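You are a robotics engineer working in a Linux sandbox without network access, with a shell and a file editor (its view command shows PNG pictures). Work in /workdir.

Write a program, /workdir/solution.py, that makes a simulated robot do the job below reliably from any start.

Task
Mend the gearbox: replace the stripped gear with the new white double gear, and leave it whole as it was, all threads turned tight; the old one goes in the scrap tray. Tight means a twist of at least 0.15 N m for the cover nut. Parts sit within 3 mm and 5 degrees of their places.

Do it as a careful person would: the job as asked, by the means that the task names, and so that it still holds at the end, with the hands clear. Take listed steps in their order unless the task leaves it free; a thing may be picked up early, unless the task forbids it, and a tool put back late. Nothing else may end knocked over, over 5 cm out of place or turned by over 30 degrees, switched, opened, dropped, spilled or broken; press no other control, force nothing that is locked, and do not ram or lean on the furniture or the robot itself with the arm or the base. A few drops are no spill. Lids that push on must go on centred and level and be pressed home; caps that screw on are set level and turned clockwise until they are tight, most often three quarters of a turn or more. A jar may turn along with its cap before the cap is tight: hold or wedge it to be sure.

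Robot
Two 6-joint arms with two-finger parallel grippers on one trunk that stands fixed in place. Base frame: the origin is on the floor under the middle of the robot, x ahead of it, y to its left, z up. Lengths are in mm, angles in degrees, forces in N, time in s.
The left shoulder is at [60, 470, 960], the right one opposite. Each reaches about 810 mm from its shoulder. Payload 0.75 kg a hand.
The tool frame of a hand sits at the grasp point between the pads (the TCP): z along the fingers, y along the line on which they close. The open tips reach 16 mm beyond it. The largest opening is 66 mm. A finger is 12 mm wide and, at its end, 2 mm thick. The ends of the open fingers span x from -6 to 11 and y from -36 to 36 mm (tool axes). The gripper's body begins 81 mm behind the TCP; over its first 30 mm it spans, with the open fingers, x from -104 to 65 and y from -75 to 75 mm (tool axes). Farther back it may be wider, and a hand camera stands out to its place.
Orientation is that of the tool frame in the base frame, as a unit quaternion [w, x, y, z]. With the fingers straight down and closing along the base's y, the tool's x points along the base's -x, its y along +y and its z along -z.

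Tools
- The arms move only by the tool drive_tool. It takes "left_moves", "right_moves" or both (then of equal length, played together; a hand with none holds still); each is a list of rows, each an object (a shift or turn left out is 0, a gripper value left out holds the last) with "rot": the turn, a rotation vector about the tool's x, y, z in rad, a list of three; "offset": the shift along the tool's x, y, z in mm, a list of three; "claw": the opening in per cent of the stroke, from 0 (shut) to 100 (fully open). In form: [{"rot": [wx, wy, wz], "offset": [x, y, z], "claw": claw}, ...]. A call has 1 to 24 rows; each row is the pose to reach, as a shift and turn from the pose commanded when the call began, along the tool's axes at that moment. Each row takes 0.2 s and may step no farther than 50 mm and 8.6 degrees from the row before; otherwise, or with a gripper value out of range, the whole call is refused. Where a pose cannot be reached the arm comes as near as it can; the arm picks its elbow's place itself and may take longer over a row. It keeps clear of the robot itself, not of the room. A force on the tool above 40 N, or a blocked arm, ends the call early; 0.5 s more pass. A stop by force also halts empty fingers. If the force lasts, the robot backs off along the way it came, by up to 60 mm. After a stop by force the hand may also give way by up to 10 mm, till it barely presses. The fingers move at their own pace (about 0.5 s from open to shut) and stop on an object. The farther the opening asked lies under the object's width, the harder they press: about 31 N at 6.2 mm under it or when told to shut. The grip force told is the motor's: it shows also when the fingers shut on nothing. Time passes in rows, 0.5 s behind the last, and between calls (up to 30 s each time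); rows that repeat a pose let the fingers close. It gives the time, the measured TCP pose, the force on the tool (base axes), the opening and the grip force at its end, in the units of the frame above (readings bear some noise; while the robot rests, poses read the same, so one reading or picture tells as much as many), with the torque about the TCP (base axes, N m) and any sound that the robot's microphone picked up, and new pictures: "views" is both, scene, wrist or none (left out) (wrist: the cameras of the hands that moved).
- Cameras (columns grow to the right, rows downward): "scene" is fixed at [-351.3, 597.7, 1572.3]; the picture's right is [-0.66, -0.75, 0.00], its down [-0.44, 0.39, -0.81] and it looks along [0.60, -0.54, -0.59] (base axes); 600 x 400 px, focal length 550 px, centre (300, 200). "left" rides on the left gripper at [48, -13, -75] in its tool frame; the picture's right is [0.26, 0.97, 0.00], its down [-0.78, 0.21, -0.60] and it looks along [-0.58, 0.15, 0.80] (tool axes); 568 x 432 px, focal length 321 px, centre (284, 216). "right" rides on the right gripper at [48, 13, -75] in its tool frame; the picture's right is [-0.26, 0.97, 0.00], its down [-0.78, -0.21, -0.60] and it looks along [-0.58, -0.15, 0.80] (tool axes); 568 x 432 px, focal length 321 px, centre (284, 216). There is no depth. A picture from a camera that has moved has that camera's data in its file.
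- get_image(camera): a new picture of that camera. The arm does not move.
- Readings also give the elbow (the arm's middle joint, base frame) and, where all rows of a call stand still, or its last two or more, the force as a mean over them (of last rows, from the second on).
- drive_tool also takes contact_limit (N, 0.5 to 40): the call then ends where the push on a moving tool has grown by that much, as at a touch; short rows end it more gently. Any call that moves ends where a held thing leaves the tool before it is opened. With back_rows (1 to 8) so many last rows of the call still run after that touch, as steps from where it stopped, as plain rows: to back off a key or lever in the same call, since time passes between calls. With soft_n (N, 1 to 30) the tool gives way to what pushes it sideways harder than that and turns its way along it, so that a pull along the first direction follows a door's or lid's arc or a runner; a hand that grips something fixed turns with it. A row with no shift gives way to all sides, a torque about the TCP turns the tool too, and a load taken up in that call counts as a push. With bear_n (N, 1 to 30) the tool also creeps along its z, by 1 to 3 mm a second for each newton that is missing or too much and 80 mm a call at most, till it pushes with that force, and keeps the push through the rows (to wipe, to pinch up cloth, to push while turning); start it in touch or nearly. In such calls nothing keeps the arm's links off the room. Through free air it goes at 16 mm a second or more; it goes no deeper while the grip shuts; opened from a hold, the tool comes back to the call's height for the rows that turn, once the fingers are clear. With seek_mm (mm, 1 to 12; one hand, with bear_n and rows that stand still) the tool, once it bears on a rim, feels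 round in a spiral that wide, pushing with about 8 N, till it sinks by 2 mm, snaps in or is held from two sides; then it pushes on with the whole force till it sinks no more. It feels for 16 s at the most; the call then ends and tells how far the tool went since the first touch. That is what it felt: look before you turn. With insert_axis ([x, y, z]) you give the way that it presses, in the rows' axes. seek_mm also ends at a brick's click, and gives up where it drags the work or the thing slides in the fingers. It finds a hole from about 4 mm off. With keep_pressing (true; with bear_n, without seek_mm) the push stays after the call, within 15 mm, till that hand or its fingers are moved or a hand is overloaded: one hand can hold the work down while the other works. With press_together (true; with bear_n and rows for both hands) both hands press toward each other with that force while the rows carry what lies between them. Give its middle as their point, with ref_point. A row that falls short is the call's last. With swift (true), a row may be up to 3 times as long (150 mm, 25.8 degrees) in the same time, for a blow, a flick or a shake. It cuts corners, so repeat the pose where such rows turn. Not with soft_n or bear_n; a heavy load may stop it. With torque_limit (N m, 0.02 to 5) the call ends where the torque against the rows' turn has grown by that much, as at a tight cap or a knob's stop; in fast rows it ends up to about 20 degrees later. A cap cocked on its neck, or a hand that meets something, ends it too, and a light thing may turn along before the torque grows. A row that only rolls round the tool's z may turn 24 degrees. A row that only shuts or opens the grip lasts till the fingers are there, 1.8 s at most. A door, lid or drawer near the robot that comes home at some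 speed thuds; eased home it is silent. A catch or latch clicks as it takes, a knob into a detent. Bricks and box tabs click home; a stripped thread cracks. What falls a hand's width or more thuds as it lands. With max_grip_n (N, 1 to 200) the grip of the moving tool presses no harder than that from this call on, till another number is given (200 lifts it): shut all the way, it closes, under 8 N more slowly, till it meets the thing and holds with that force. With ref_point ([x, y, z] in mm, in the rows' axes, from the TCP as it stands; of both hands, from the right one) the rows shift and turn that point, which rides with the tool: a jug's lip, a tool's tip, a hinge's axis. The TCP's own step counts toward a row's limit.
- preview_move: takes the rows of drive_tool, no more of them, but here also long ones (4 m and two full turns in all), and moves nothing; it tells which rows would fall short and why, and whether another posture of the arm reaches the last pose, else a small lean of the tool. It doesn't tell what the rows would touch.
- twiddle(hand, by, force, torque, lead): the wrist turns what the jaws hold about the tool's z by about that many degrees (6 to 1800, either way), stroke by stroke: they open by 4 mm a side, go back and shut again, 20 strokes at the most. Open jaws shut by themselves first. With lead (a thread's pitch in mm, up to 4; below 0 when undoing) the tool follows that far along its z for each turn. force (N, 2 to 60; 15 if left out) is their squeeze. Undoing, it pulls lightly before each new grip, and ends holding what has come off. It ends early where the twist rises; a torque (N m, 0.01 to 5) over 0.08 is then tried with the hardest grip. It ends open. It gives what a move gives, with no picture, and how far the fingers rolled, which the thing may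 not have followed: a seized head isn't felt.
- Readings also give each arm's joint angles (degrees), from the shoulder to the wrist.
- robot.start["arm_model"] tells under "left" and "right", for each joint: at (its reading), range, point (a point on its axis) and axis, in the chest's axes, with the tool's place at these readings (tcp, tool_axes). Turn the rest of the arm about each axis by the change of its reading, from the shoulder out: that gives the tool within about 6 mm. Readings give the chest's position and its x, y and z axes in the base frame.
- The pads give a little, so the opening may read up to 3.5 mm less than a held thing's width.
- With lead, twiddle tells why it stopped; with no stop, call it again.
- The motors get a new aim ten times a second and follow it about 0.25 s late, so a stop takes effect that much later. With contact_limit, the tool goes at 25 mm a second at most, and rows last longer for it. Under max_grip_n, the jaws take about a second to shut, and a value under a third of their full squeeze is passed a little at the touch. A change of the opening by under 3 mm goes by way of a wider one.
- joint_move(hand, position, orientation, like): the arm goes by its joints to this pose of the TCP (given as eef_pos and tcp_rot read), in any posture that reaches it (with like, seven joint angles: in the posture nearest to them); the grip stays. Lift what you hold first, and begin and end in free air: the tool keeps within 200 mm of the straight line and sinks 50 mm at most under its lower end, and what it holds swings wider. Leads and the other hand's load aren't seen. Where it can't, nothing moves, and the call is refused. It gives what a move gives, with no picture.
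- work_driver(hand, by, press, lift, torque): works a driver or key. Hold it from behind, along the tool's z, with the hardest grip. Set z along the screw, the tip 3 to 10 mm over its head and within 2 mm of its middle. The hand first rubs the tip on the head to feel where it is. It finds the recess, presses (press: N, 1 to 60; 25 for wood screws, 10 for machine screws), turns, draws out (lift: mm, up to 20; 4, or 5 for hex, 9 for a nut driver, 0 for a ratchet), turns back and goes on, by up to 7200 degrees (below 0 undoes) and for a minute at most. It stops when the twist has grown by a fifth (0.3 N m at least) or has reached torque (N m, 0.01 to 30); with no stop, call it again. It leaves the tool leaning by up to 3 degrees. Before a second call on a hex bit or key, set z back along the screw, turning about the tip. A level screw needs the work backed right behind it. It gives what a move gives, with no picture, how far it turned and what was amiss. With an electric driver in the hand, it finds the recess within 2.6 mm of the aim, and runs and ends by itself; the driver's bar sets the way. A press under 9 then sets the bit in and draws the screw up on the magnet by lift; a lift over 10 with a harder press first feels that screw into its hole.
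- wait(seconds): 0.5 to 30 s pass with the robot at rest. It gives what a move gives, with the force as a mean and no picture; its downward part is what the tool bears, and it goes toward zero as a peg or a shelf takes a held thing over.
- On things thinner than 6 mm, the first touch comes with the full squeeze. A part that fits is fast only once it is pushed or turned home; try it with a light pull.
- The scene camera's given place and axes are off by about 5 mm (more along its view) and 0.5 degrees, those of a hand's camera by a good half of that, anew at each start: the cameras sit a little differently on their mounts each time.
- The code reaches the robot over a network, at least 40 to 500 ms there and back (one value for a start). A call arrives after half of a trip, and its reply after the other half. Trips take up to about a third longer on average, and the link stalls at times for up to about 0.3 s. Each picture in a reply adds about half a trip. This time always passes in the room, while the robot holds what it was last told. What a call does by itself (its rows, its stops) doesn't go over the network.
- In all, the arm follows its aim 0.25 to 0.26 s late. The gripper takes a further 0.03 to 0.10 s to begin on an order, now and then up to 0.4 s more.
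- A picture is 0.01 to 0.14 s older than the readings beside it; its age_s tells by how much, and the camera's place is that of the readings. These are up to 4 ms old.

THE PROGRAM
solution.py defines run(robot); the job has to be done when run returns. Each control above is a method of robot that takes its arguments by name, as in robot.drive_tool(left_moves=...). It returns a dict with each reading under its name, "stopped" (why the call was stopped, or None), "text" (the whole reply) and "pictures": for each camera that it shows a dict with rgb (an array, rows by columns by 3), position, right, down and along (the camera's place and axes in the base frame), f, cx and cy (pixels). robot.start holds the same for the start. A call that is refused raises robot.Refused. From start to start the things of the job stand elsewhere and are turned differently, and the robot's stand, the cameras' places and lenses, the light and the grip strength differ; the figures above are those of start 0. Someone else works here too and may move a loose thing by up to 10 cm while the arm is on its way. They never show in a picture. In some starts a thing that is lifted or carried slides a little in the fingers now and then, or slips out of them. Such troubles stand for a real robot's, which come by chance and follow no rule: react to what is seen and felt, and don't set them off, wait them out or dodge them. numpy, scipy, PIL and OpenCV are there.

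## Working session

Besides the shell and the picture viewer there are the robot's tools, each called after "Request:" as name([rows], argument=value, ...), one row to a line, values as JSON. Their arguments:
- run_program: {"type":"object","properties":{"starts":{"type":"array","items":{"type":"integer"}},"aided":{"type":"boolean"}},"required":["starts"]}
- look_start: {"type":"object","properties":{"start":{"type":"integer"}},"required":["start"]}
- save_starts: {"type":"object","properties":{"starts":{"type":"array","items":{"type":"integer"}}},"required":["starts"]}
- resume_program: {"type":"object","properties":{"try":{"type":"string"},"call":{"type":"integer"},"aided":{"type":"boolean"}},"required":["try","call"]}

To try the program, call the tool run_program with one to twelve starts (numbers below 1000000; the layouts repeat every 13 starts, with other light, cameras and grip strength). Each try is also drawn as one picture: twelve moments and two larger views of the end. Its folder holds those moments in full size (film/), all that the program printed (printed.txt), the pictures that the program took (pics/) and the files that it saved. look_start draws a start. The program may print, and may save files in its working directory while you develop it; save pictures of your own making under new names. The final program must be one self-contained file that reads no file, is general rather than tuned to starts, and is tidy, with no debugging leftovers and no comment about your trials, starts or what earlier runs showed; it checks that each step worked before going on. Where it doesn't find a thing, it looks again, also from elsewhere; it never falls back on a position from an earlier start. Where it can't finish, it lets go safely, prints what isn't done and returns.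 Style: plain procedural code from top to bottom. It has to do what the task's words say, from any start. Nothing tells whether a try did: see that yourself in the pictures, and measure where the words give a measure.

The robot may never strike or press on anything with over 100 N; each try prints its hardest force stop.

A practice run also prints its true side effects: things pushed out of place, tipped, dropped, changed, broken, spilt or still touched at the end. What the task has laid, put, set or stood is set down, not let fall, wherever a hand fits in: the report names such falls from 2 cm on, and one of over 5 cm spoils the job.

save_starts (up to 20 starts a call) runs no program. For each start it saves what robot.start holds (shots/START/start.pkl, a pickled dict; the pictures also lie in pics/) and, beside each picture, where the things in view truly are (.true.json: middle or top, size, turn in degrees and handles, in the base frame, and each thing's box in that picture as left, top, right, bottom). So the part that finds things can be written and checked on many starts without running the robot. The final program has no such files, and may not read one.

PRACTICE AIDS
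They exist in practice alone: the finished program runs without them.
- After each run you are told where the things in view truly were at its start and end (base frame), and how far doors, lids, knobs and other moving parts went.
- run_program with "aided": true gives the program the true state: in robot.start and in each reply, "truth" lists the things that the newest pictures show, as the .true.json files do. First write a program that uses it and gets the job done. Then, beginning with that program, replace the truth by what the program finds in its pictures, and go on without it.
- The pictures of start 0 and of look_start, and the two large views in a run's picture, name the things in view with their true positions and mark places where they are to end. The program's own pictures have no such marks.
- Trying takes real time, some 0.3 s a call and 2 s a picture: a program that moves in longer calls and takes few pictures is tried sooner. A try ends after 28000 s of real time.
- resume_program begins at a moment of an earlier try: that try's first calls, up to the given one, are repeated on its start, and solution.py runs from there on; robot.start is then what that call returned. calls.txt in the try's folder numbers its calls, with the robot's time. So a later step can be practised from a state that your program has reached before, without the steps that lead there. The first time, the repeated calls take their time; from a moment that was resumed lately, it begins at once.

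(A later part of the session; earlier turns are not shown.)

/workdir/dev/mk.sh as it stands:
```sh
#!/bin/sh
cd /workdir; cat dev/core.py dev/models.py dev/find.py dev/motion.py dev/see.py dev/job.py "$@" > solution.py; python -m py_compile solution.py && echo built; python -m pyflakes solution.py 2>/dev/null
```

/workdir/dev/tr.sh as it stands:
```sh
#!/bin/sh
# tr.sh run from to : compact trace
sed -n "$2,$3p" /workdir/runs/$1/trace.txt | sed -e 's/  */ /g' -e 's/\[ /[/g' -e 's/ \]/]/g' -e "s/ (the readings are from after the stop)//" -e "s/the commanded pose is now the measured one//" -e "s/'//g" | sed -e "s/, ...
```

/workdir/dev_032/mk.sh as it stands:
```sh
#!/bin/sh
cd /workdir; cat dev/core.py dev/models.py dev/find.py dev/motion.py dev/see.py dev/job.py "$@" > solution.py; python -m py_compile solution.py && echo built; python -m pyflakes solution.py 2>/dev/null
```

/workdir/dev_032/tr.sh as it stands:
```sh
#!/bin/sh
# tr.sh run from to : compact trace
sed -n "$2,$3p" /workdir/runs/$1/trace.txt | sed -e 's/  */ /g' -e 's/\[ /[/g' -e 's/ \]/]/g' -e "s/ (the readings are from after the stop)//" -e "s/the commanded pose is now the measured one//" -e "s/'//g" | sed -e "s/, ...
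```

```bash
cd /workdir; cat dev/motion.py dev/see.py
```

```text
# ---------------------------------------------------------------- moving the arms
# Poses are given in a level world frame. Each arm keeps how its true pose differs from the one it reads (offset,
# lean), the pose it was last told in its own terms (aim), and how far that lies from it on the way down (lag).

HANDS = ("left", "right")
REACH = 586.0
HIGH = 915.0
CARRY = PLATE + STUD_TOP + 46
WRIST = (0.0, 0.0, -200.0)
STILL = np.zeros(6)


class Failed(Exception):
    pass


def set_up_arms(start):
    chest = frame(start["chest position"], np.array(start["chest axes"]).T)
    for hand in HANDS:
        read = read_pose(start, hand)
        view = make_view(start["pictures"][hand])
        fingers = fit(view, read, lambda eye: finger_edges(start[hand + "_width"]), (3, 3, 3, 0.1, 0.1, 0.1))[0]
        STATE[hand] = {"aim": read, "lag": STILL, "offset": np.zeros(3), "lean": np.zeros(3), "holds": None,
                       "adrift": False, "told mount": inv(read) @ view["pose"], "mount": inv(fingers) @ view["pose"],
                       "shoulder": apply(chest, start["arm_model"][hand]["point"][1])}


def side(hand):
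    return 1 if hand == "left" else -1


def bearing(hand, P):
    out = P[:2, 3] - STATE[hand]["shoulder"][:2]
    return np.degrees(np.arctan2(out[1], out[0]))


def distance(hand, P):
    return apart(P, frame(STATE[hand]["shoulder"]))


def corrected(hand, T, way=1):
    """Takes a pose from the arm's own terms into the world's, or with way = -1 back."""
    lean = apply(spin(bearing(hand, T)), STATE[hand]["lean"])
    return frame(T[:3, 3] + way * STATE[hand]["offset"], turn(way * lean) @ T[:3, :3])


def tool(hand):
    return corrected(hand, read_pose(STATE["reply"], hand))


def held_pose(hand):
    return tool(hand) @ STATE[hand]["grip"]


def width(hand):
    return STATE["reply"][hand + "_width"]


def push(hand):
    return STATE["reply"][hand + "_wrist_force"][2]


def twist(hand):
    return STATE["reply"][hand + "_torque"][2]


def roll(hand):
    return -side(hand) * STATE["reply"][hand + "_joint angles"][6]


def facing(T):
    """The direction in which a hand's camera looks, seen from above."""
    return np.degrees(np.arctan2(-T[0, 1], T[1, 1]))


def slant(T):
    return np.degrees(np.arccos(min(1.0, abs(T[2, 2]))))


def tool_pose(point, yaw, tilt=0.0, pad=(0, 0, 0)):
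    """The pose that has the tool's point pad at the point, facing yaw, with the fingers leaning that way by tilt."""
    return frame(point) @ spin(yaw) @ frame(R=turn([0, -np.radians(tilt), 0]) @ DOWN) @ inv(frame(pad))


def stretch(hand, T):
    return np.linalg.norm(apply(corrected(hand, T, -1), WRIST) - STATE[hand]["shoulder"])


def swing_of(hand, T):
    return abs(wrap(facing(T) - bearing(hand, T)))


def within_reach(hand, T, leeway=0):
    return stretch(hand, T) <= REACH + leeway and swing_of(hand, T) < 150 + leeway


def raised(hand, T, z):
    """The pose at that height, drawn toward the shoulder as far as the arm's length demands."""
    T = shift(z=z - T[2, 3]) @ T
    back = frame(apply(spin(bearing(hand, T)), [-2, 0, 0]))
    while stretch(hand, T) > REACH + 8:
        T = back @ T
    return T


def send(hand, rows, **options):
    """Plays rows of (step, claw) and tells why they ended early, if they did."""
    arm = STATE[hand]
    moves = [{"offset": x[:3].tolist(), "rot": x[3:].tolist(), **({} if claw is None else {"claw": claw})}
             for x, claw in rows]
    try:
        reply = STATE["reply"] = STATE["robot"].drive_tool(**{hand + "_moves": moves}, **options)
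    except STATE["robot"].Refused as refusal:
        raise Failed(f"a move was refused: {refusal}")
    why = reply["stopped"] or ("out of reach" if "out of reach" in reply["text"] else None)
    read = read_pose(reply, hand)
    if why or "now the measured one" in reply["text"]:
        arm.update(aim=read, adrift=False)
    else:
        arm["aim"] = arm["aim"] @ step(rows[-1][0])
        if "bear_n" in options:
            arm["aim"][2, 3] = read[2, 3] + arm["lag"][2] - options["bear_n"] / stiffness(hand)
            arm["adrift"] = True
    name = arm["holds"]
    if name and width(hand) < 12:
        arm["holds"], STATE["lost"] = None, (hand, name, held_pose(hand))
        raise Failed(f"the {name} slipped out of the hand")
    return why


def follow(hand, aims, claw=None, pace=35.0, turn_pace=8.0, rest=0, **options):
    path, a = [], STATE[hand]["aim"]
    for b in aims:
        x = unstep(inv(a) @ b)
        count = int(np.ceil(max(1, np.linalg.norm(x[:3]) / pace, np.degrees(np.linalg.norm(x[3:])) / turn_pace)))
        path += [a @ step(x * (k + 1) / count) for k in range(count)]
        a = b
    path += [a] * rest
    for k in range(0, len(path), 24):
        why = send(hand, [(unstep(inv(STATE[hand]["aim"]) @ T), claw) for T in path[k:k + 24]], **options)
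        if why:
            return why
    return None


def aim_for(hand, goal):
    T, lag = corrected(hand, goal, -1), STATE[hand]["lag"]
    return frame(T[:3, 3] + lag[:3], turn(lag[3:]) @ T[:3, :3])


def descend(hand, *goals, **options):
    """Goes through the goals, the last leg leading down, and notes by how much the arm trails."""
    why = follow(hand, [aim_for(hand, goal) for goal in goals], **options)
    arm, read, too_low = STATE[hand], read_pose(STATE["reply"], hand), goals[-1][2, 3] - tool(hand)[2, 3]
    if why or (too_low < -8 and push(hand) > 15):
        lift(hand, 30)
        raise Failed(f"the {hand} arm could not go on: {why or 'something is in the way'}")
    if push(hand) < 6:
        arm["lag"] = np.r_[arm["aim"][:3, 3] - read[:3, 3], turn_vector(arm["aim"][:3, :3] @ read[:3, :3].T)]
    elif too_low > 0:
        arm["lag"] = arm["lag"] + [0, 0, too_low + (push(hand) - 3) / stiffness(hand), 0, 0, 0]


def play(hand):
    """How far the aim must rise, after a way down, before the shoulder's friction lets the hand follow."""
    return 0.05 * distance(hand, tool(hand))


def stiffness(hand):
    return 1.3 * (560 / distance(hand, tool(hand))) ** 2


def trail(hand):
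    return STATE[hand]["aim"][2, 3] - read_pose(STATE["reply"], hand)[2, 3]


def eased(hand, above):
    """The aim, turned about the shoulder till it is that far above where the hand would begin to sink.
    The shoulder is the softest joint, so this changes the hand's push and leaves the other joints as they are."""
    arm = STATE[hand]
    depth = trail(hand) - arm["lag"][2] - above
    axis = apply(spin(bearing(hand, arm["aim"])), [0, 1, 0])
    return about(arm["shoulder"], turn(axis * depth / distance(hand, arm["aim"]))) @ arm["aim"]


def relax(hand):
    follow(hand, [eased(hand, 0.45 * play(hand))])


def poise(hand):
    """Takes up the shoulder's play gently, so that the hand is on the point of sinking."""
    follow(hand, [eased(hand, 0)], pace=3)


def press(hand, force):
    follow(hand, [eased(hand, -force / stiffness(hand))], pace=8)


def sink(hand, depth):
    """Lets the hand down a little, or till it touches, and takes the strain off the arm."""
    level = tool(hand)[2, 3] - depth
    for _ in range(3):
        follow(hand, [eased(hand, 0.8 * (level - tool(hand)[2, 3]))], pace=8)
        if push(hand) > 6:
            break
        STATE[hand]["lag"] = np.r_[STATE[hand]["lag"][:2], trail(hand), STATE[hand]["lag"][3:]]
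        if tool(hand)[2, 3] < level + max(1.2, 0.3 * depth):
            break
    relax(hand)


def lift(hand, height):
    here, taut = tool(hand), eased(hand, play(hand))
    follow(hand, [taut, frame(raised(hand, here, here[2, 3] + height)[:3, 3] - here[:3, 3]) @ taut], pace=10)


def nudge(hand, miss, swing):
    """Shifts the fingertips a little by the wrist, which follows small commands far better than the arm does."""
    aim = STATE[hand]["aim"]
    bend = turn(np.cross(aim[:3, 2], [miss[0], miss[1], 0]) / -WRIST[2])
    follow(hand, [about(apply(aim, WRIST), bend) @ aim @ spin(-swing)])


def lower(hand, goal):
    """Comes down to a goal nearby, from farther up if need be, so that the joints' friction acts the same way."""
    room = tool(hand)[2, 3] - goal[2, 3]
    if room < 10:
        lift(hand, 22 - room)
    descend(hand, goal, pace=15)


def settle(hand, goal, across, up, round_by=10.0):
    """Brings the hand to rest within so many millimetres and degrees of the goal, and tells whether that worked."""
    for leeway in (1, 1, 1, 1, 1.3, 1.3, 1.6, 1.6, 2, 2):
        here = tool(hand)
        miss, swing = goal[:3, 3] - here[:3, 3], wrap(facing(goal) - facing(here))
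        askew = np.degrees(np.linalg.norm(np.cross(goal[:3, 2], here[:3, 2])))
        if miss[2] < -6 and push(hand) > 12:
            lift(hand, 30)
            raise Failed(f"something is in the way of the {hand} hand")
        if not -9 < miss[2] < up * leeway or np.hypot(*miss[:2]) > 6 * leeway or askew > 2 * leeway or push(hand) > 8:
            lower(hand, goal)
            relax(hand)
        elif miss[2] < -up * leeway:
            sink(hand, -miss[2])
        elif np.hypot(*miss[:2]) > across * leeway or abs(swing) > round_by * leeway:
            nudge(hand, miss, swing if abs(swing) > round_by else 0)
        else:
            return True
    return False


def from_gearbox(P):
    """The distance from the line between the studs."""
    u, v, _ = apply(inv(STATE["where"]["gearbox"]), P[:3, 3])
    return np.hypot(max(0, abs(u) - STUD_X), v)


def regain_aim(hand):
    """Bearing down shifts the commanded pose by an untold amount. A stop in free air sets it to where the hand is."""
    if STATE[hand]["adrift"]:
        follow(hand, [shift(z=-15) @ STATE[hand]["aim"]], pace=5, contact_limit=0.5)
        STATE[hand]["adrift"] = False


def travel(hand, goal, claw=None):
    """Goes up, across and down to a goal in free air. A held part goes no higher than the gearbox demands and is
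    turned at the end farther from it. A stage tells what share of the way and of the wrist's turn is still to go."""
    regain_aim(hand)
    arm, here = STATE[hand], tool(hand)
    around, swing = bearing(hand, goal) - bearing(hand, here), wrap(facing(goal) - bearing(hand, goal)) + roll(hand)
    if arm["holds"]:
        z = max(goal[2, 3], CARRY + here[2, 3] - held_pose(hand)[2, 3])
        leaving = from_gearbox(here) < from_gearbox(goal)
        stages = [(1, 1), (0.4, 1), (0.2, 0.5)] if leaving else [(0.8, 0.5), (0.6, 0)]
    else:
        z = max(goal[2, 3] + 45, HIGH * (apart(here, goal) > 15 or abs(swing + around) > 140))
        stages = [(0.5, 0.5)] if abs(swing + around) > 140 else []
    way, end, lag = [raised(hand, here, max(z, here[2, 3]))], raised(hand, goal, z), arm["lag"]
    for ahead, unturned in stages:
        T = frame((end + ahead * (way[0] - end))[:3, 3], (spin(-ahead * around - unturned * swing) @ end)[:3, :3])
        way.append(raised(hand, T, T[2, 3]))
    descend(hand, *way, end, raised(hand, goal, goal[2, 3]), claw=claw)
    if z < goal[2, 3] + 30:
        arm["lag"] = lag


def set_claw(hand, claw):
    return send(hand, [(STILL, claw)])


def rolling(angle, claw=None, pace=23.9):
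    count = max(1, int(np.ceil(abs(angle) / pace)))
    return [(np.r_[0, 0, 0, 0, 0, np.radians(angle) * (k + 1) / count], claw) for k in range(count)]


def retire(hand):
    rest = tool_pose(STATE[hand]["shoulder"] * [1, 0.85, 1] + [210, 0, 40], 0)
    if np.linalg.norm(tool(hand)[:3, 3] - rest[:3, 3]) > 50:
        travel(hand, rest)


def make_room_for(hand):
    retire("left" if hand == "right" else "right")


# ---------------------------------------------------------------- keeping track of things
# A spread is the doubt about a pose: sideways and in height (mm), in tilt and in turn (degrees).

NEAR, FAR, LOOSE = (2.0, 1.2, 0.15, 1.2), (5, 2.5, 0.15, 3), (3, 5, 2.5, 2)


def place_view(hand, view):
    if hand:
        view["tool"] = corrected(hand, view["read"])
        view["pose"] = view["tool"] @ STATE[hand]["mount"]
    return view


def look(hand):
    """A picture from a hand with the fingers and what they hold masked. It also shows how that sits in the hand."""
    arm = STATE[hand]
    view = make_view(STATE["robot"].get_image(camera=hand)["pictures"][hand])
    view["read"] = view["pose"] @ inv(arm["told mount"])
    place_view(hand, view)
    for finger in (1, -1):
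        hide(view, apply(view["tool"], finger_points(width(hand), finger)))
    name = arm["holds"]
    if name:
        for spread in ((1.5, 0.7, 0.4 if kind(name) == "nut" else 1.0, 0.7), (3, 3, 4, 2)):
            T, share = fit_thing(view, name, view["tool"] @ arm["grip"], spread)
            if share > 0.6:
                arm["grip"] = inv(view["tool"]) @ T
                break
        hide_part(view, name, view["tool"] @ arm["grip"])
    return view


def look_at_scene():
    return make_view(STATE["robot"].get_image(camera="scene")["pictures"]["scene"])


def lies_askew(name, P):
    return name not in ("gearbox", "tray") and (P[2, 3] > TABLE + 35 or slant(P) > 8)


def record(name, T, view):
    """Notes where a thing is. Unless it has fallen askew, it stands upright at a known height,
    and a gross error in depth is taken out along the view."""
    level = PLATE if name == "gearbox" else TABLE
    z = np.clip(T[2, 3], level - 6, level + 6)
    ray = T[:3, 3] - view["pose"][:3, 3]
    STATE["where"][name] = T if lies_askew(name, T) else upright(frame(ray * (z - T[2, 3]) / ray[2]) @ T, z)


def sight(hand, name, spread=NEAR, view=None):
    """Looks at a thing that should be in view and tells whether it was."""
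    view, known = view or look(hand), STATE["where"][name]
    T, share = fit_thing(view, name, known, LOOSE if lies_askew(name, known) else spread)
    if share < 0.6 and spread == NEAR:
        T, share = best([(T, share), fit_thing(view, name, known, FAR)])
    if name.endswith("gear") and not has_its_colour(view, name, T):
        share = 0.0
    if share < 0.65 and name != "gearbox":
        found = locate(view, name, known[:3, 3], 120, 0.65)
        T, share = (found[1], 1.0) if found else (T, share)
    if share > 0.5:
        record(name, T, view)
    return share > 0.5


def viewpoint(hand, P, far):
    """A pose that has the place in view from that far, to one side of whatever the hand holds."""
    pad = (48 - 0.3 * far, -0.42 * far * side(hand) * bool(STATE[hand]["holds"]), 0.95 * far - 75)
    for tilt in range(0, 41, 5):
        T = tool_pose(np.maximum(P[:3, 3], [270, -999, 0]), bearing(hand, P), tilt, pad)
        if stretch(hand, T) < REACH - 10:
            break
    return T


def view_from_above(hand, P, far):
    make_room_for(hand)
    travel(hand, viewpoint(hand, P, far), None if STATE[hand]["holds"] else 100)
    return look(hand)


def search(hand, name):
    """Looks for a thing that is not where it was, from above that place and from around it. A part last seen aloft
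    may have fallen askew. A hint from the scene camera is followed far afield only where the table was bare."""
    fallen = kind(name) != "nut" and lies_askew(name, STATE["where"][name])
    last = upright(STATE["where"][name], PLATE if name == "gearbox" else TABLE)
    for x, y, within in ((0, 0, 190), (-70, 0, 190), (90, 0, 190), (0, 140, 190), (0, -140, 190), (-70, 0, 500)):
        place = shift(x, y) @ last
        view = view_from_above(hand, place, 300)
        found = locate(view, name, place[:3, 3], within)
        if fallen:
            T, share = locate_askew(view, name, place[:3, 3], 190)
            if share > max(0.77, fit_thing(view, name, found[1], NEAR)[1] + 0.06 if found else 0):
                found = (share, T)
        hint = not found and kind(name) != "nut" and locate(look_at_scene(), name, last[:3, 3], within)
        if hint and (apart(hint[1], last) < 150 or room_at(inside(bare_wood()), hint[1]) > 0):
            view = view_from_above(hand, hint[1], 300)
            found = locate(view, name, hint[1][:3, 3], 120)
        if found:
            return record(name, found[1], view)
    raise Failed(f"the {name} is nowhere to be seen")


def check(hand, name, view=None):
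    """Looks at a thing that the hand has just left."""
    if not sight(hand, name, FAR, view):
        search(hand, name)


def visit(hand, name):
    """Takes a good look at a thing from above, following it if it has gone elsewhere."""
    for _ in range(3):
        known = STATE["where"][name]
        if not sight(hand, name, FAR, view_from_above(hand, known, 270)):
            search(hand, name)
        elif apart(known, STATE["where"][name]) < 35:
            return
    raise Failed(f"there is no good view of the {name}")


def expect(hand, name, spread=NEAR):
    """Like sight, but if someone has moved the thing, it is searched for and the step has to begin anew."""
    known = STATE["where"][name]
    in_view = sight(hand, name, spread)
    if not in_view:
        lift(hand, 30)
        search(hand, name)
    moved = apart(known, STATE["where"][name])
    if name == "gearbox" and moved > 20:
        STATE["home"] = upright(STATE["where"][name] @ inv(known) @ STATE["home"], PLATE)
    if not in_view or moved > (45 if spread == FAR else 8):
        raise Failed(f"the {name} is not where it was")


def calibrate(hand):
    """The gearbox stands level at a known height, so close views of it tell how the arm's readings are off."""
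    arm, leans, known = STATE[hand], [], STATE["where"]["gearbox"]
    for far in (200, 165, 190, 230, 175, 210, 160, 180):
        box = STATE["where"]["gearbox"]
        view = view_from_above(hand, shift(z=35) @ box, far)
        found = locate(view, "gearbox", box[:3, 3], 120, 0.55, 2.5)
        if not found:
            search(hand, "gearbox")
            continue
        guesses = [found[1] @ frame(R=turn([tilt, 0, 0])) for tilt in np.radians([-3.5, 0, 3.5])]
        T = best(fit_thing(view, "gearbox", guess, LOOSE) for guess in guesses)[0]
        lean = np.cross(T[:3, 2], [0, 0, 1])
        leans.append(arm["lean"] + apply(spin(-bearing(hand, view["tool"])), lean))
        agreeing = [other for other in leans if np.degrees(np.linalg.norm(other - leans[-1])) < 0.5 + 0.2 * len(leans)]
        arm["lean"] = np.mean(agreeing, 0)
        if len(agreeing) > 0.5 * max(2, len(leans)):
            T = about(view["tool"][:3, 3], turn(lean)) @ T
            place = known if apart(known, T) < 28 else T
            arm["offset"] = np.r_[place[:2, 3], PLATE] - T[:3, 3]
            STATE["where"]["gearbox"] = upright(frame(arm["offset"]) @ T, PLATE)
            return
    raise Failed(f"the {hand} hand's pictures of the gearbox do not agree")


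def find_on_table(name, tilt=0.5):
    """Searches the survey's pictures. The scene camera's place for a thing sets the frame for the arms."""
    found = [(locate(place_view(hand, view), name, (450, 0), 420, tilt=tilt if hand else 0.5), hand, view)
             for hand, view in STATE["views"]]
    found = sorted(((*item, hand, view) for item, hand, view in found if item), key=lambda item: -item[0])
    for _, T, _, view in sorted(found, key=lambda item: name == "gearbox" and item[2] is not None):
        if apart(T, found[0][1]) < 60:
            record(name, T, view)
            return True
    return False


def survey():
    """Finds the gearbox, the new gear and the tray, and keeps the pictures as a map of the table."""
    for x, y in ((280, 200), (380, 120), (300, 330)):
        for hand in sorted(HANDS, key=lambda h: tool(h)[1, 3] * side(h)):
            for tilt in (20, 0):
                follow(hand, [aim_for(hand, tool_pose([x, side(hand) * y, 1040], 0, tilt))], claw=100)
                STATE["views"].append((hand, look(hand)))
            retire(hand)
        STATE["views"].append((None, look_at_scene()))
        if "gearbox" not in STATE["where"]:
            if not find_on_table("gearbox", 2.0):
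                continue
            for hand in HANDS[::-1]:
                calibrate(hand)
            STATE["home"] = STATE["where"]["gearbox"]
        if all([name in STATE["where"] or find_on_table(name) for name in ("white gear", "tray")]):
            return
        for hand in HANDS:
            retire(hand)
    raise Failed("could not find the gearbox, the white gear and the tray")


# ---------------------------------------------------------------- room on the table

MAP_X, MAP_Y, CELL = np.arange(120.0, 700, 4), np.arange(-640.0, 640, 4), 4.0


def footprint(name):
    half = {"gearbox": (88, 36), "tray": (50, 60), "cover": (88, 22)}.get(name)
    if half:
        return grid(np.linspace(-half[0], half[0], 9), np.linspace(-half[1], half[1], 3))
    return ring(0, 11 if kind(name) == "nut" else 28, 12)


def cells(P, points):
    return np.rint((points @ P[:2, :2].T + P[:2, 3] - [MAP_X[0], MAP_Y[0]]) / CELL).astype(np.int32)


def leads(view):
    """Marks the thin dark or red lines that run over the wood."""
    patch = np.ones((7, 7), np.uint8)
    darker = cv2.morphologyEx(np.log(view["rgb"][..., 1] + 12), cv2.MORPH_BLACKHAT, patch)
    on_wood = cv2.morphologyEx(colour_map(view, "wood"), cv2.MORPH_CLOSE, patch)
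    lines = (darker > 0.2) & (cv2.erode(on_wood, patch) > 0.4)
    return cv2.dilate(lines.astype(np.uint8), patch[:3, :3])


def bare_wood():
    bare, crossed = np.zeros((2, len(MAP_X), len(MAP_Y)), np.uint8)
    for hand, view in STATE["views"]:
        wood, seen = from_above(place_view(hand, view), colour_map(view, "wood"), MAP_X, MAP_Y, TABLE)
        bare |= cv2.erode(((wood > 0.4) & seen).astype(np.uint8), np.ones((3, 3), np.uint8))
        if hand:
            crossed |= (from_above(view, leads(view), MAP_X, MAP_Y, TABLE)[0] > 0.3) & seen
    return cv2.morphologyEx(bare, cv2.MORPH_CLOSE, np.ones((2, 2), np.uint8)) & (1 - crossed)


def table_top():
    """The hull of what is clearly wood in all the hands' pictures of it, less a border that may be the table's side."""
    top, shown, doubtful = np.zeros((3, len(MAP_X), len(MAP_Y)), np.uint8)
    for hand, view in STATE["views"]:
        if hand:
            wood, seen = from_above(place_view(hand, view), colour_map(view, "deep wood"), MAP_X, MAP_Y, TABLE)
            shown |= seen
            doubtful |= seen & (wood < 0.5)
    wide = cv2.morphologyEx(shown - doubtful, cv2.MORPH_OPEN, np.ones((5, 5), np.uint8))
    cv2.fillConvexPoly(top, cv2.convexHull(cv2.findNonZero(wide)), 1)
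    return cv2.erode(top, cv2.getStructuringElement(cv2.MORPH_ELLIPSE, (11, 11)))


def inside(area):
    """For each cell, the distance to the nearest one outside the area."""
    return CELL * cv2.distanceTransform(np.pad(area, 1), cv2.DIST_L2, 5)[1:-1, 1:-1]


def clearance(free, ignored):
    """For each cell, the distance to the nearest one that is not free or lies under a known thing."""
    free = free.copy()
    for name, P in [item for item in STATE["where"].items() if item[0] != ignored] + STATE["blocked"]:
        cv2.fillConvexPoly(free, cv2.convexHull(cells(P, footprint(name))[:, ::-1].copy()), 0)
    return inside(free)


def room_at(room, P, points=((0.0, 0.0),)):
    i, j = np.clip(cells(P, np.array(points)), 0, np.array(room.shape) - 1).T
    return room[i, j].min()
```

```bash
cd /workdir; dev/tr.sh 038_start164 282 332 210; echo; dev/tr.sh 038_start146 199 226 210
```

```text
----- inject cover row 4 of 10 zone 4 rel [52.9 -70.8 99.5]
249 t=374 r send<travel [377.7 -91.6 884.2] off [-0.2 -1.3 6.9] F [-5.6, -7.5, 0.2] -0.04 w 65.9 0.1 roll -58.5 [heard: thud]
 truth frame 425 -36 769 y-75 t0; inion 414 6 772 y-116 t0; gear 344 -198 737 y-48 t0; gear 433 -67 789 y152 t0; cover 372 -114 724 y-64 t0; r nut 323 132 727 y-106 t0; r nut 462 -229 727 y-107 t0; gear 424 -30
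!!!!! Once more: the cover was let go [co 0.76]
----- recover cover [378.9 -95.3 863.4]
252 t=378 r send<lift [378.8 -89.8 915.8] off [-1.2 -2. -15.4] F [0.5, 0.1, -3.0] -0.02 w 65.9 0.1 roll -58.3 
253 t=381 r send<travel [349.2 -129.4 929.9] off [0.2 2.2 7.6] F [1.2, 2.0, 2.6] 0.03 w 65.9 0.1 roll -1.7 
 #254 cover [368.8 -111.7 719.8] -60.8 [co 0.82, co 0.90] T(372 -114 724 y-64 t0) 
255 t=392 r send<travel [341.7 -56.7 802.2] off [3.8 2.2 13.5] F [0.1, 2.5, 2.9] 0.02 w 65.9 0.0 roll -65.2 
 #256 cover [370.7 -110.5 719.3] -61.1 [co 0.23, co 0.17] T(372 -114 724 y-64 t0) 
257 t=394 r send<lower [340.9 -56.1 760.5] off [4.4 1.5 11.2] F [1.0, 0.5, 2.0] -0.01 w 65.9 0.1 roll -65.4 
 #258 cover [371.1 -110.2 719.5] -61.2 [co 0.03, co 0.07] T(372 -114 724 y-64 t0) 
259 t=395 r send<lower [335.2 -52.9 745.8] off [-1.2 3.7 15.9] F [-8.7, -8.4, 12.9] -0.14 w 64.7 0.2 roll -65.1 
260 t=396 r send<relax [335.1 -52.5 746.] off [-5.2 -1.8 0.1] F [-4.9, -4.7, 5.1] -0.2 w 64.4 0.0 roll -65.1 
 #261 cover [371.2 -109.7 719.7] -61.3 [co 0.08, co 0.06] T(372 -114 724 y-64 t0) 
262 t=398 r send<lift [338.5 -51.5 761.1] off [-4.8 -5.4 -16.] F [-0.2, 0.2, -4.1] -0.05 w 65.9 0.1 roll -65.6 
263 t=400 r send<lower [335.4 -50. 747.2] off [-1.2 5.9 17.1] F [-9.6, -7.5, 13.1] -0.07 w 64.4 0.1 roll -65.7 
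264 t=400 r send<relax [335.3 -49.8 747.3] off [-5.5 -0.1 -0.1] F [-6.5, -2.5, 4.3] -0.1 w 64.4 0.1 roll -65.3 
265 t=402 r send<lift [339.3 -49.8 761.3] off [-4.5 -4.7 -16.] F [-0.6, -0.6, -4.6] -0.03 w 65.9 0.1 roll -65.3 
266 t=404 r send<lower [342.4 -46.5 761.1] off [5.8 9.4 31.] F [-9.0, -10.0, 26.7] -0.33 w 63.6 0.1 roll -65.1 
267 t=406 r send<lift [343.1 -46.1 790.1] off [-3.8 -5.5 -16.1] F [-0.8, -0.4, -3.9] -0.06 w 65.9 0.0 roll -65.4 
 fitted [blue gear, stripped gear] {left nut: 6.0, right nut: 6.0} None
 truth frame 425 -36 769 y-75 t0; inion 414 6 772 y-116 t0; gear 344 -198 737 y-48 t0; gear 433 -67 789 y152 t0; cover 372 -114 724 y-64 t0; r nut 323 132 727 y-106 t0; r nut 462 -229 727 y-107 t0; gear 424 -30
!!!!! Once more: the right arm could not go on: something is in the way []
----- recover cover [378.9 -95.3 863.4]
268 t=407 r send<lift [343.2 -46.7 817.4] off [-3.4 -5.7 -17.] F [-0.3, 0.0, -4.3] 0.01 w 65.9 0.0 roll -65.4 
269 t=411 r send<travel [347.4 -129. 923.8] off [0.1 -0.2 5.] F [-1.0, -0.4, 1.1] 0.01 w 65.9 0.0 roll -1.9 
 #270 cover [368.8 -111.7 719.8] -60.9 [co 0.82, co 0.91] T(372 -114 724 y-64 t0) 
271 t=421 r send<travel [340.7 -53.1 802.4] off [2.6 3.4 11.1] F [1.4, 1.1, 2.1] 0.01 w 65.9 0.1 roll -65.2 
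 #272 cover [371. -110.4 719.5] -61.1 [co 0.18, co 0.17] T(372 -114 724 y-64 t0) 
273 t=423 r send<lower [341.4 -54.5 763.6] off [3.4 4.2 11.7] F [0.4, 2.5, 1.6] 0.02 w 65.9 0.0 roll -65.7 
275 t=425 r send<lift [340.9 -55.1 792.] off [-2.5 -4.4 -15.3] F [1.0, 1.5, -3.6] -0.01 w 65.9 0.0 roll -65.7 
276 t=429 r send<travel [340.5 -146.6 926.7] off [0.4 -0.1 8.3] F [0.7, 1.4, 2.1] 0.04 w 65.9 0.1 roll -2.0 
 #277 cover [368.1 -111.1 719.4] -60.8 [co 0.25, co 0.09] T(372 -114 724 y-64 t0) 
 fitted [blue gear, stripped gear] {left nut: 6.0, right nut: 6.0} None
 truth frame 425 -36 769 y-75 t0; inion 414 6 772 y-116 t0; gear 344 -198 737 y-48 t0; gear 433 -67 789 y152 t0; cover 372 -114 724 y-64 t0; r nut 323 132 727 y-106 t0; r nut 462 -229 727 y-107 t0; gear 424 -30
!!!!! Once more: the cover is not where it was []
----- recover cover [378.9 -95.3 863.4]
278 t=432 r send<lift [339.2 -147.9 957.4] off [-1.9 -2.5 -12.4] F [0.4, 0.5, -4.1] -0.02 w 65.9 0.0 roll -1.9 
279 t=433 r send<travel [352.5 -126.2 932.6] off [1.2 1. 10.9] F [0.0, 0.5, 2.1] 0.01 w 65.9 0.1 roll -1.7 
 #280 cover [369. -112.1 719.5] -60.8 [co 0.81, co 0.90] T(372 -114 724 y-64 t0) 
281 t=442 r send<travel [339.1 -55.1 797.1] off [2. 3. 12.] F [1.2, 1.2, 2.4] 0.01 w 65.9 0.0 roll -65.0 
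 #282 cover [370.7 -110.2 719.4] -61.1 [co 0.07, co 0.35] T(372 -114 724 y-64 t0) 
283 t=444 r send<lower [339.7 -54.2 761.9] off [1.4 3.8 11.] F [0.8, 1.2, 1.8] 0.03 w 65.9 0.1 roll -66.0 
285 t=446 r send<lift [339.8 -54.7 790.4] off [-3.9 -4.7 -15.8] F [-0.5, 0.3, -3.4] -0.03 w 65.9 0.0 roll -66.1 
286 t=450 r send<travel [341.9 -144.9 927.2] off [0.1 0.9 8.2] F [1.3, 1.7, 3.0] 0.02 w 65.9 0.0 roll -2.2 
 #287 cover [368.1 -111.5 719.4] -60.9 [co 0.30, co 0.42] T(372 -114 724 y-64 t0) 
 fitted [blue gear, stripped gear] {left nut: 6.0, right nut: 6.0} None
 truth frame 425 -36 769 y-75 t0; inion 414 6 772 y-116 t0; gear 344 -198 737 y-48 t0; gear 433 -67 789 y152 t0; cover 372 -114 724 y-64 t0; r nut 323 132 727 y-106 t0; r nut 462 -229 727 y-107 t0; gear 424 -30
!!!!! Once more: the cover is not where it was []
----- recover cover [378.9 -95.3 863.4]

----- inject cover row 2 of 16 zone 4 rel [31.7 -11.2 99.1]
178 t=314 r send<travel [387.3 -129.6 863.] off [-0.9 0.9 -12.8] F [6.8, 5.9, -0.9] 0.01 w 66.0 0.1 roll -41.7 
 truth frame 432 -38 769 y-87 t0; inion 430 6 772 y-87 t0; gear 305 -83 737 y-176 t0; gear 433 -70 789 y-87 t0; cover 344 -63 730 y-82 t163; r nut 310 73 727 y-109 t0; r nut 318 -151 727 y-99 t0; gear 433 -32 7
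!!!!! Once more: the cover was let go []
----- recover cover [386.3 -134.1 843.8]
181 t=318 r send<lift [386.3 -131.5 893.] off [-2.3 -1.4 -16.1] F [0.1, 0.1, -3.1] -0.01 w 66.0 0.0 roll -41.5 
182 t=321 r send<travel [354.7 -162.6 927.7] off [-0.4 1.5 5.2] F [2.5, 1.3, 1.4] 0.02 w 66.0 0.0 roll -2.5 
 #183 cover [339.7 -63.3 723.6] -86.3 [co 0.47, co 0.70] T(344 -63 730 y-82 t163) 
184 t=330 r send<travel [357.1 -13.4 798.7] off [0.9 -2.1 6.] F [-7.3, -9.3, 1.3] 0.02 w 66.0 0.1 roll -42.7 
186 t=333 r send<lift [357.5 -10.7 826.3] off [-2.9 -5.6 -23.8] F [0.2, 0.6, -4.2] -0.05 w 66.0 0.0 roll -42.3 
187 t=336 r send<travel [315.6 -95.6 925.2] off [0.6 0.3 1.3] F [1.9, 3.1, 1.5] 0.03 w 66.0 0.0 roll -2.6 
 #188 cover [335.3 -66.4 725.3] -86.2 [co 0.76, co 0.59] T(344 -63 730 y-82 t163) 
 fitted [blue gear, stripped gear] {left nut: 6.0, right nut: 6.0} None
 truth frame 432 -38 769 y-87 t0; inion 430 6 772 y-87 t0; gear 305 -83 737 y-176 t0; gear 433 -70 789 y-87 t0; cover 344 -63 730 y-82 t163; r nut 310 73 727 y-109 t0; r nut 318 -151 727 y-99 t0; gear 433 -32 7
!!!!! Once more: the cover is not where it was []
----- recover cover [386.3 -134.1 843.8]
189 t=345 r send<lift [314.6 -96.4 961.9] off [-1. -1.4 -14.8] F [-0.7, 1.5, -3.2] 0.01 w 66.0 0.1 roll -2.6 
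190 t=347 r send<travel [356.4 -161.7 934.3] off [0. 2.9 5.6] F [1.8, 1.7, 1.1] 0.02 w 66.0 0.1 roll -2.0 
 #191 cover [339.3 -63.2 722.9] -86.2 [co 0.75, co 0.70] T(344 -63 730 y-82 t163) 
192 t=356 r send<travel [352.1 -5.7 795.5] off [-1.1 -1.3 3.5] F [-6.5, -8.7, 1.6] -0.01 w 66.0 0.0 roll -42.6 
194 t=359 r send<lift [355. -2.9 827.1] off [-2.4 -4.7 -22.5] F [-0.5, -0.4, -2.9] 0.03 w 66.0 0.1 roll -41.8 
195 t=362 r send<travel [318.2 -96. 930.7] off [1.5 0.6 4.2] F [1.4, 1.0, 2.5] 0.01 w 66.0 0.0 roll -2.7 
 #196 cover [335.2 -66. 725.4] -86.2 [co 0.76, co 0.76] T(344 -63 730 y-82 t163) 
 fitted [blue gear, stripped gear] {left nut: 6.0, right nut: 6.0} None
 truth frame 432 -38 769 y-87 t0; inion 430 6 772 y-87 t0; gear 305 -83 737 y-176 t0; gear 433 -70 789 y-87 t0; cover 344 -63 730 y-82 t163; r nut 310 73 727 y-109 t0; r nut 318 -151 727 y-99 t0; gear 433 -32 7
!!!!! Once more: the cover is not where it was []
----- recover cover [386.3 -134.1 843.8]
197 t=371 r send<lift [316.9 -98.6 965.] off [-0.4 -2.8 -14.2] F [0.6, -0.3, -2.7] 0.01 w 66.0 0.0 roll -2.4 
```

```bash
cd /workdir; dev/mk.sh; cmp solution.py dev/final_037.py && echo same; awk 'length>120' solution.py | wc -l; grep -c 'Tracer\|inject' solution.py
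```

```text
built
same
0
0
```

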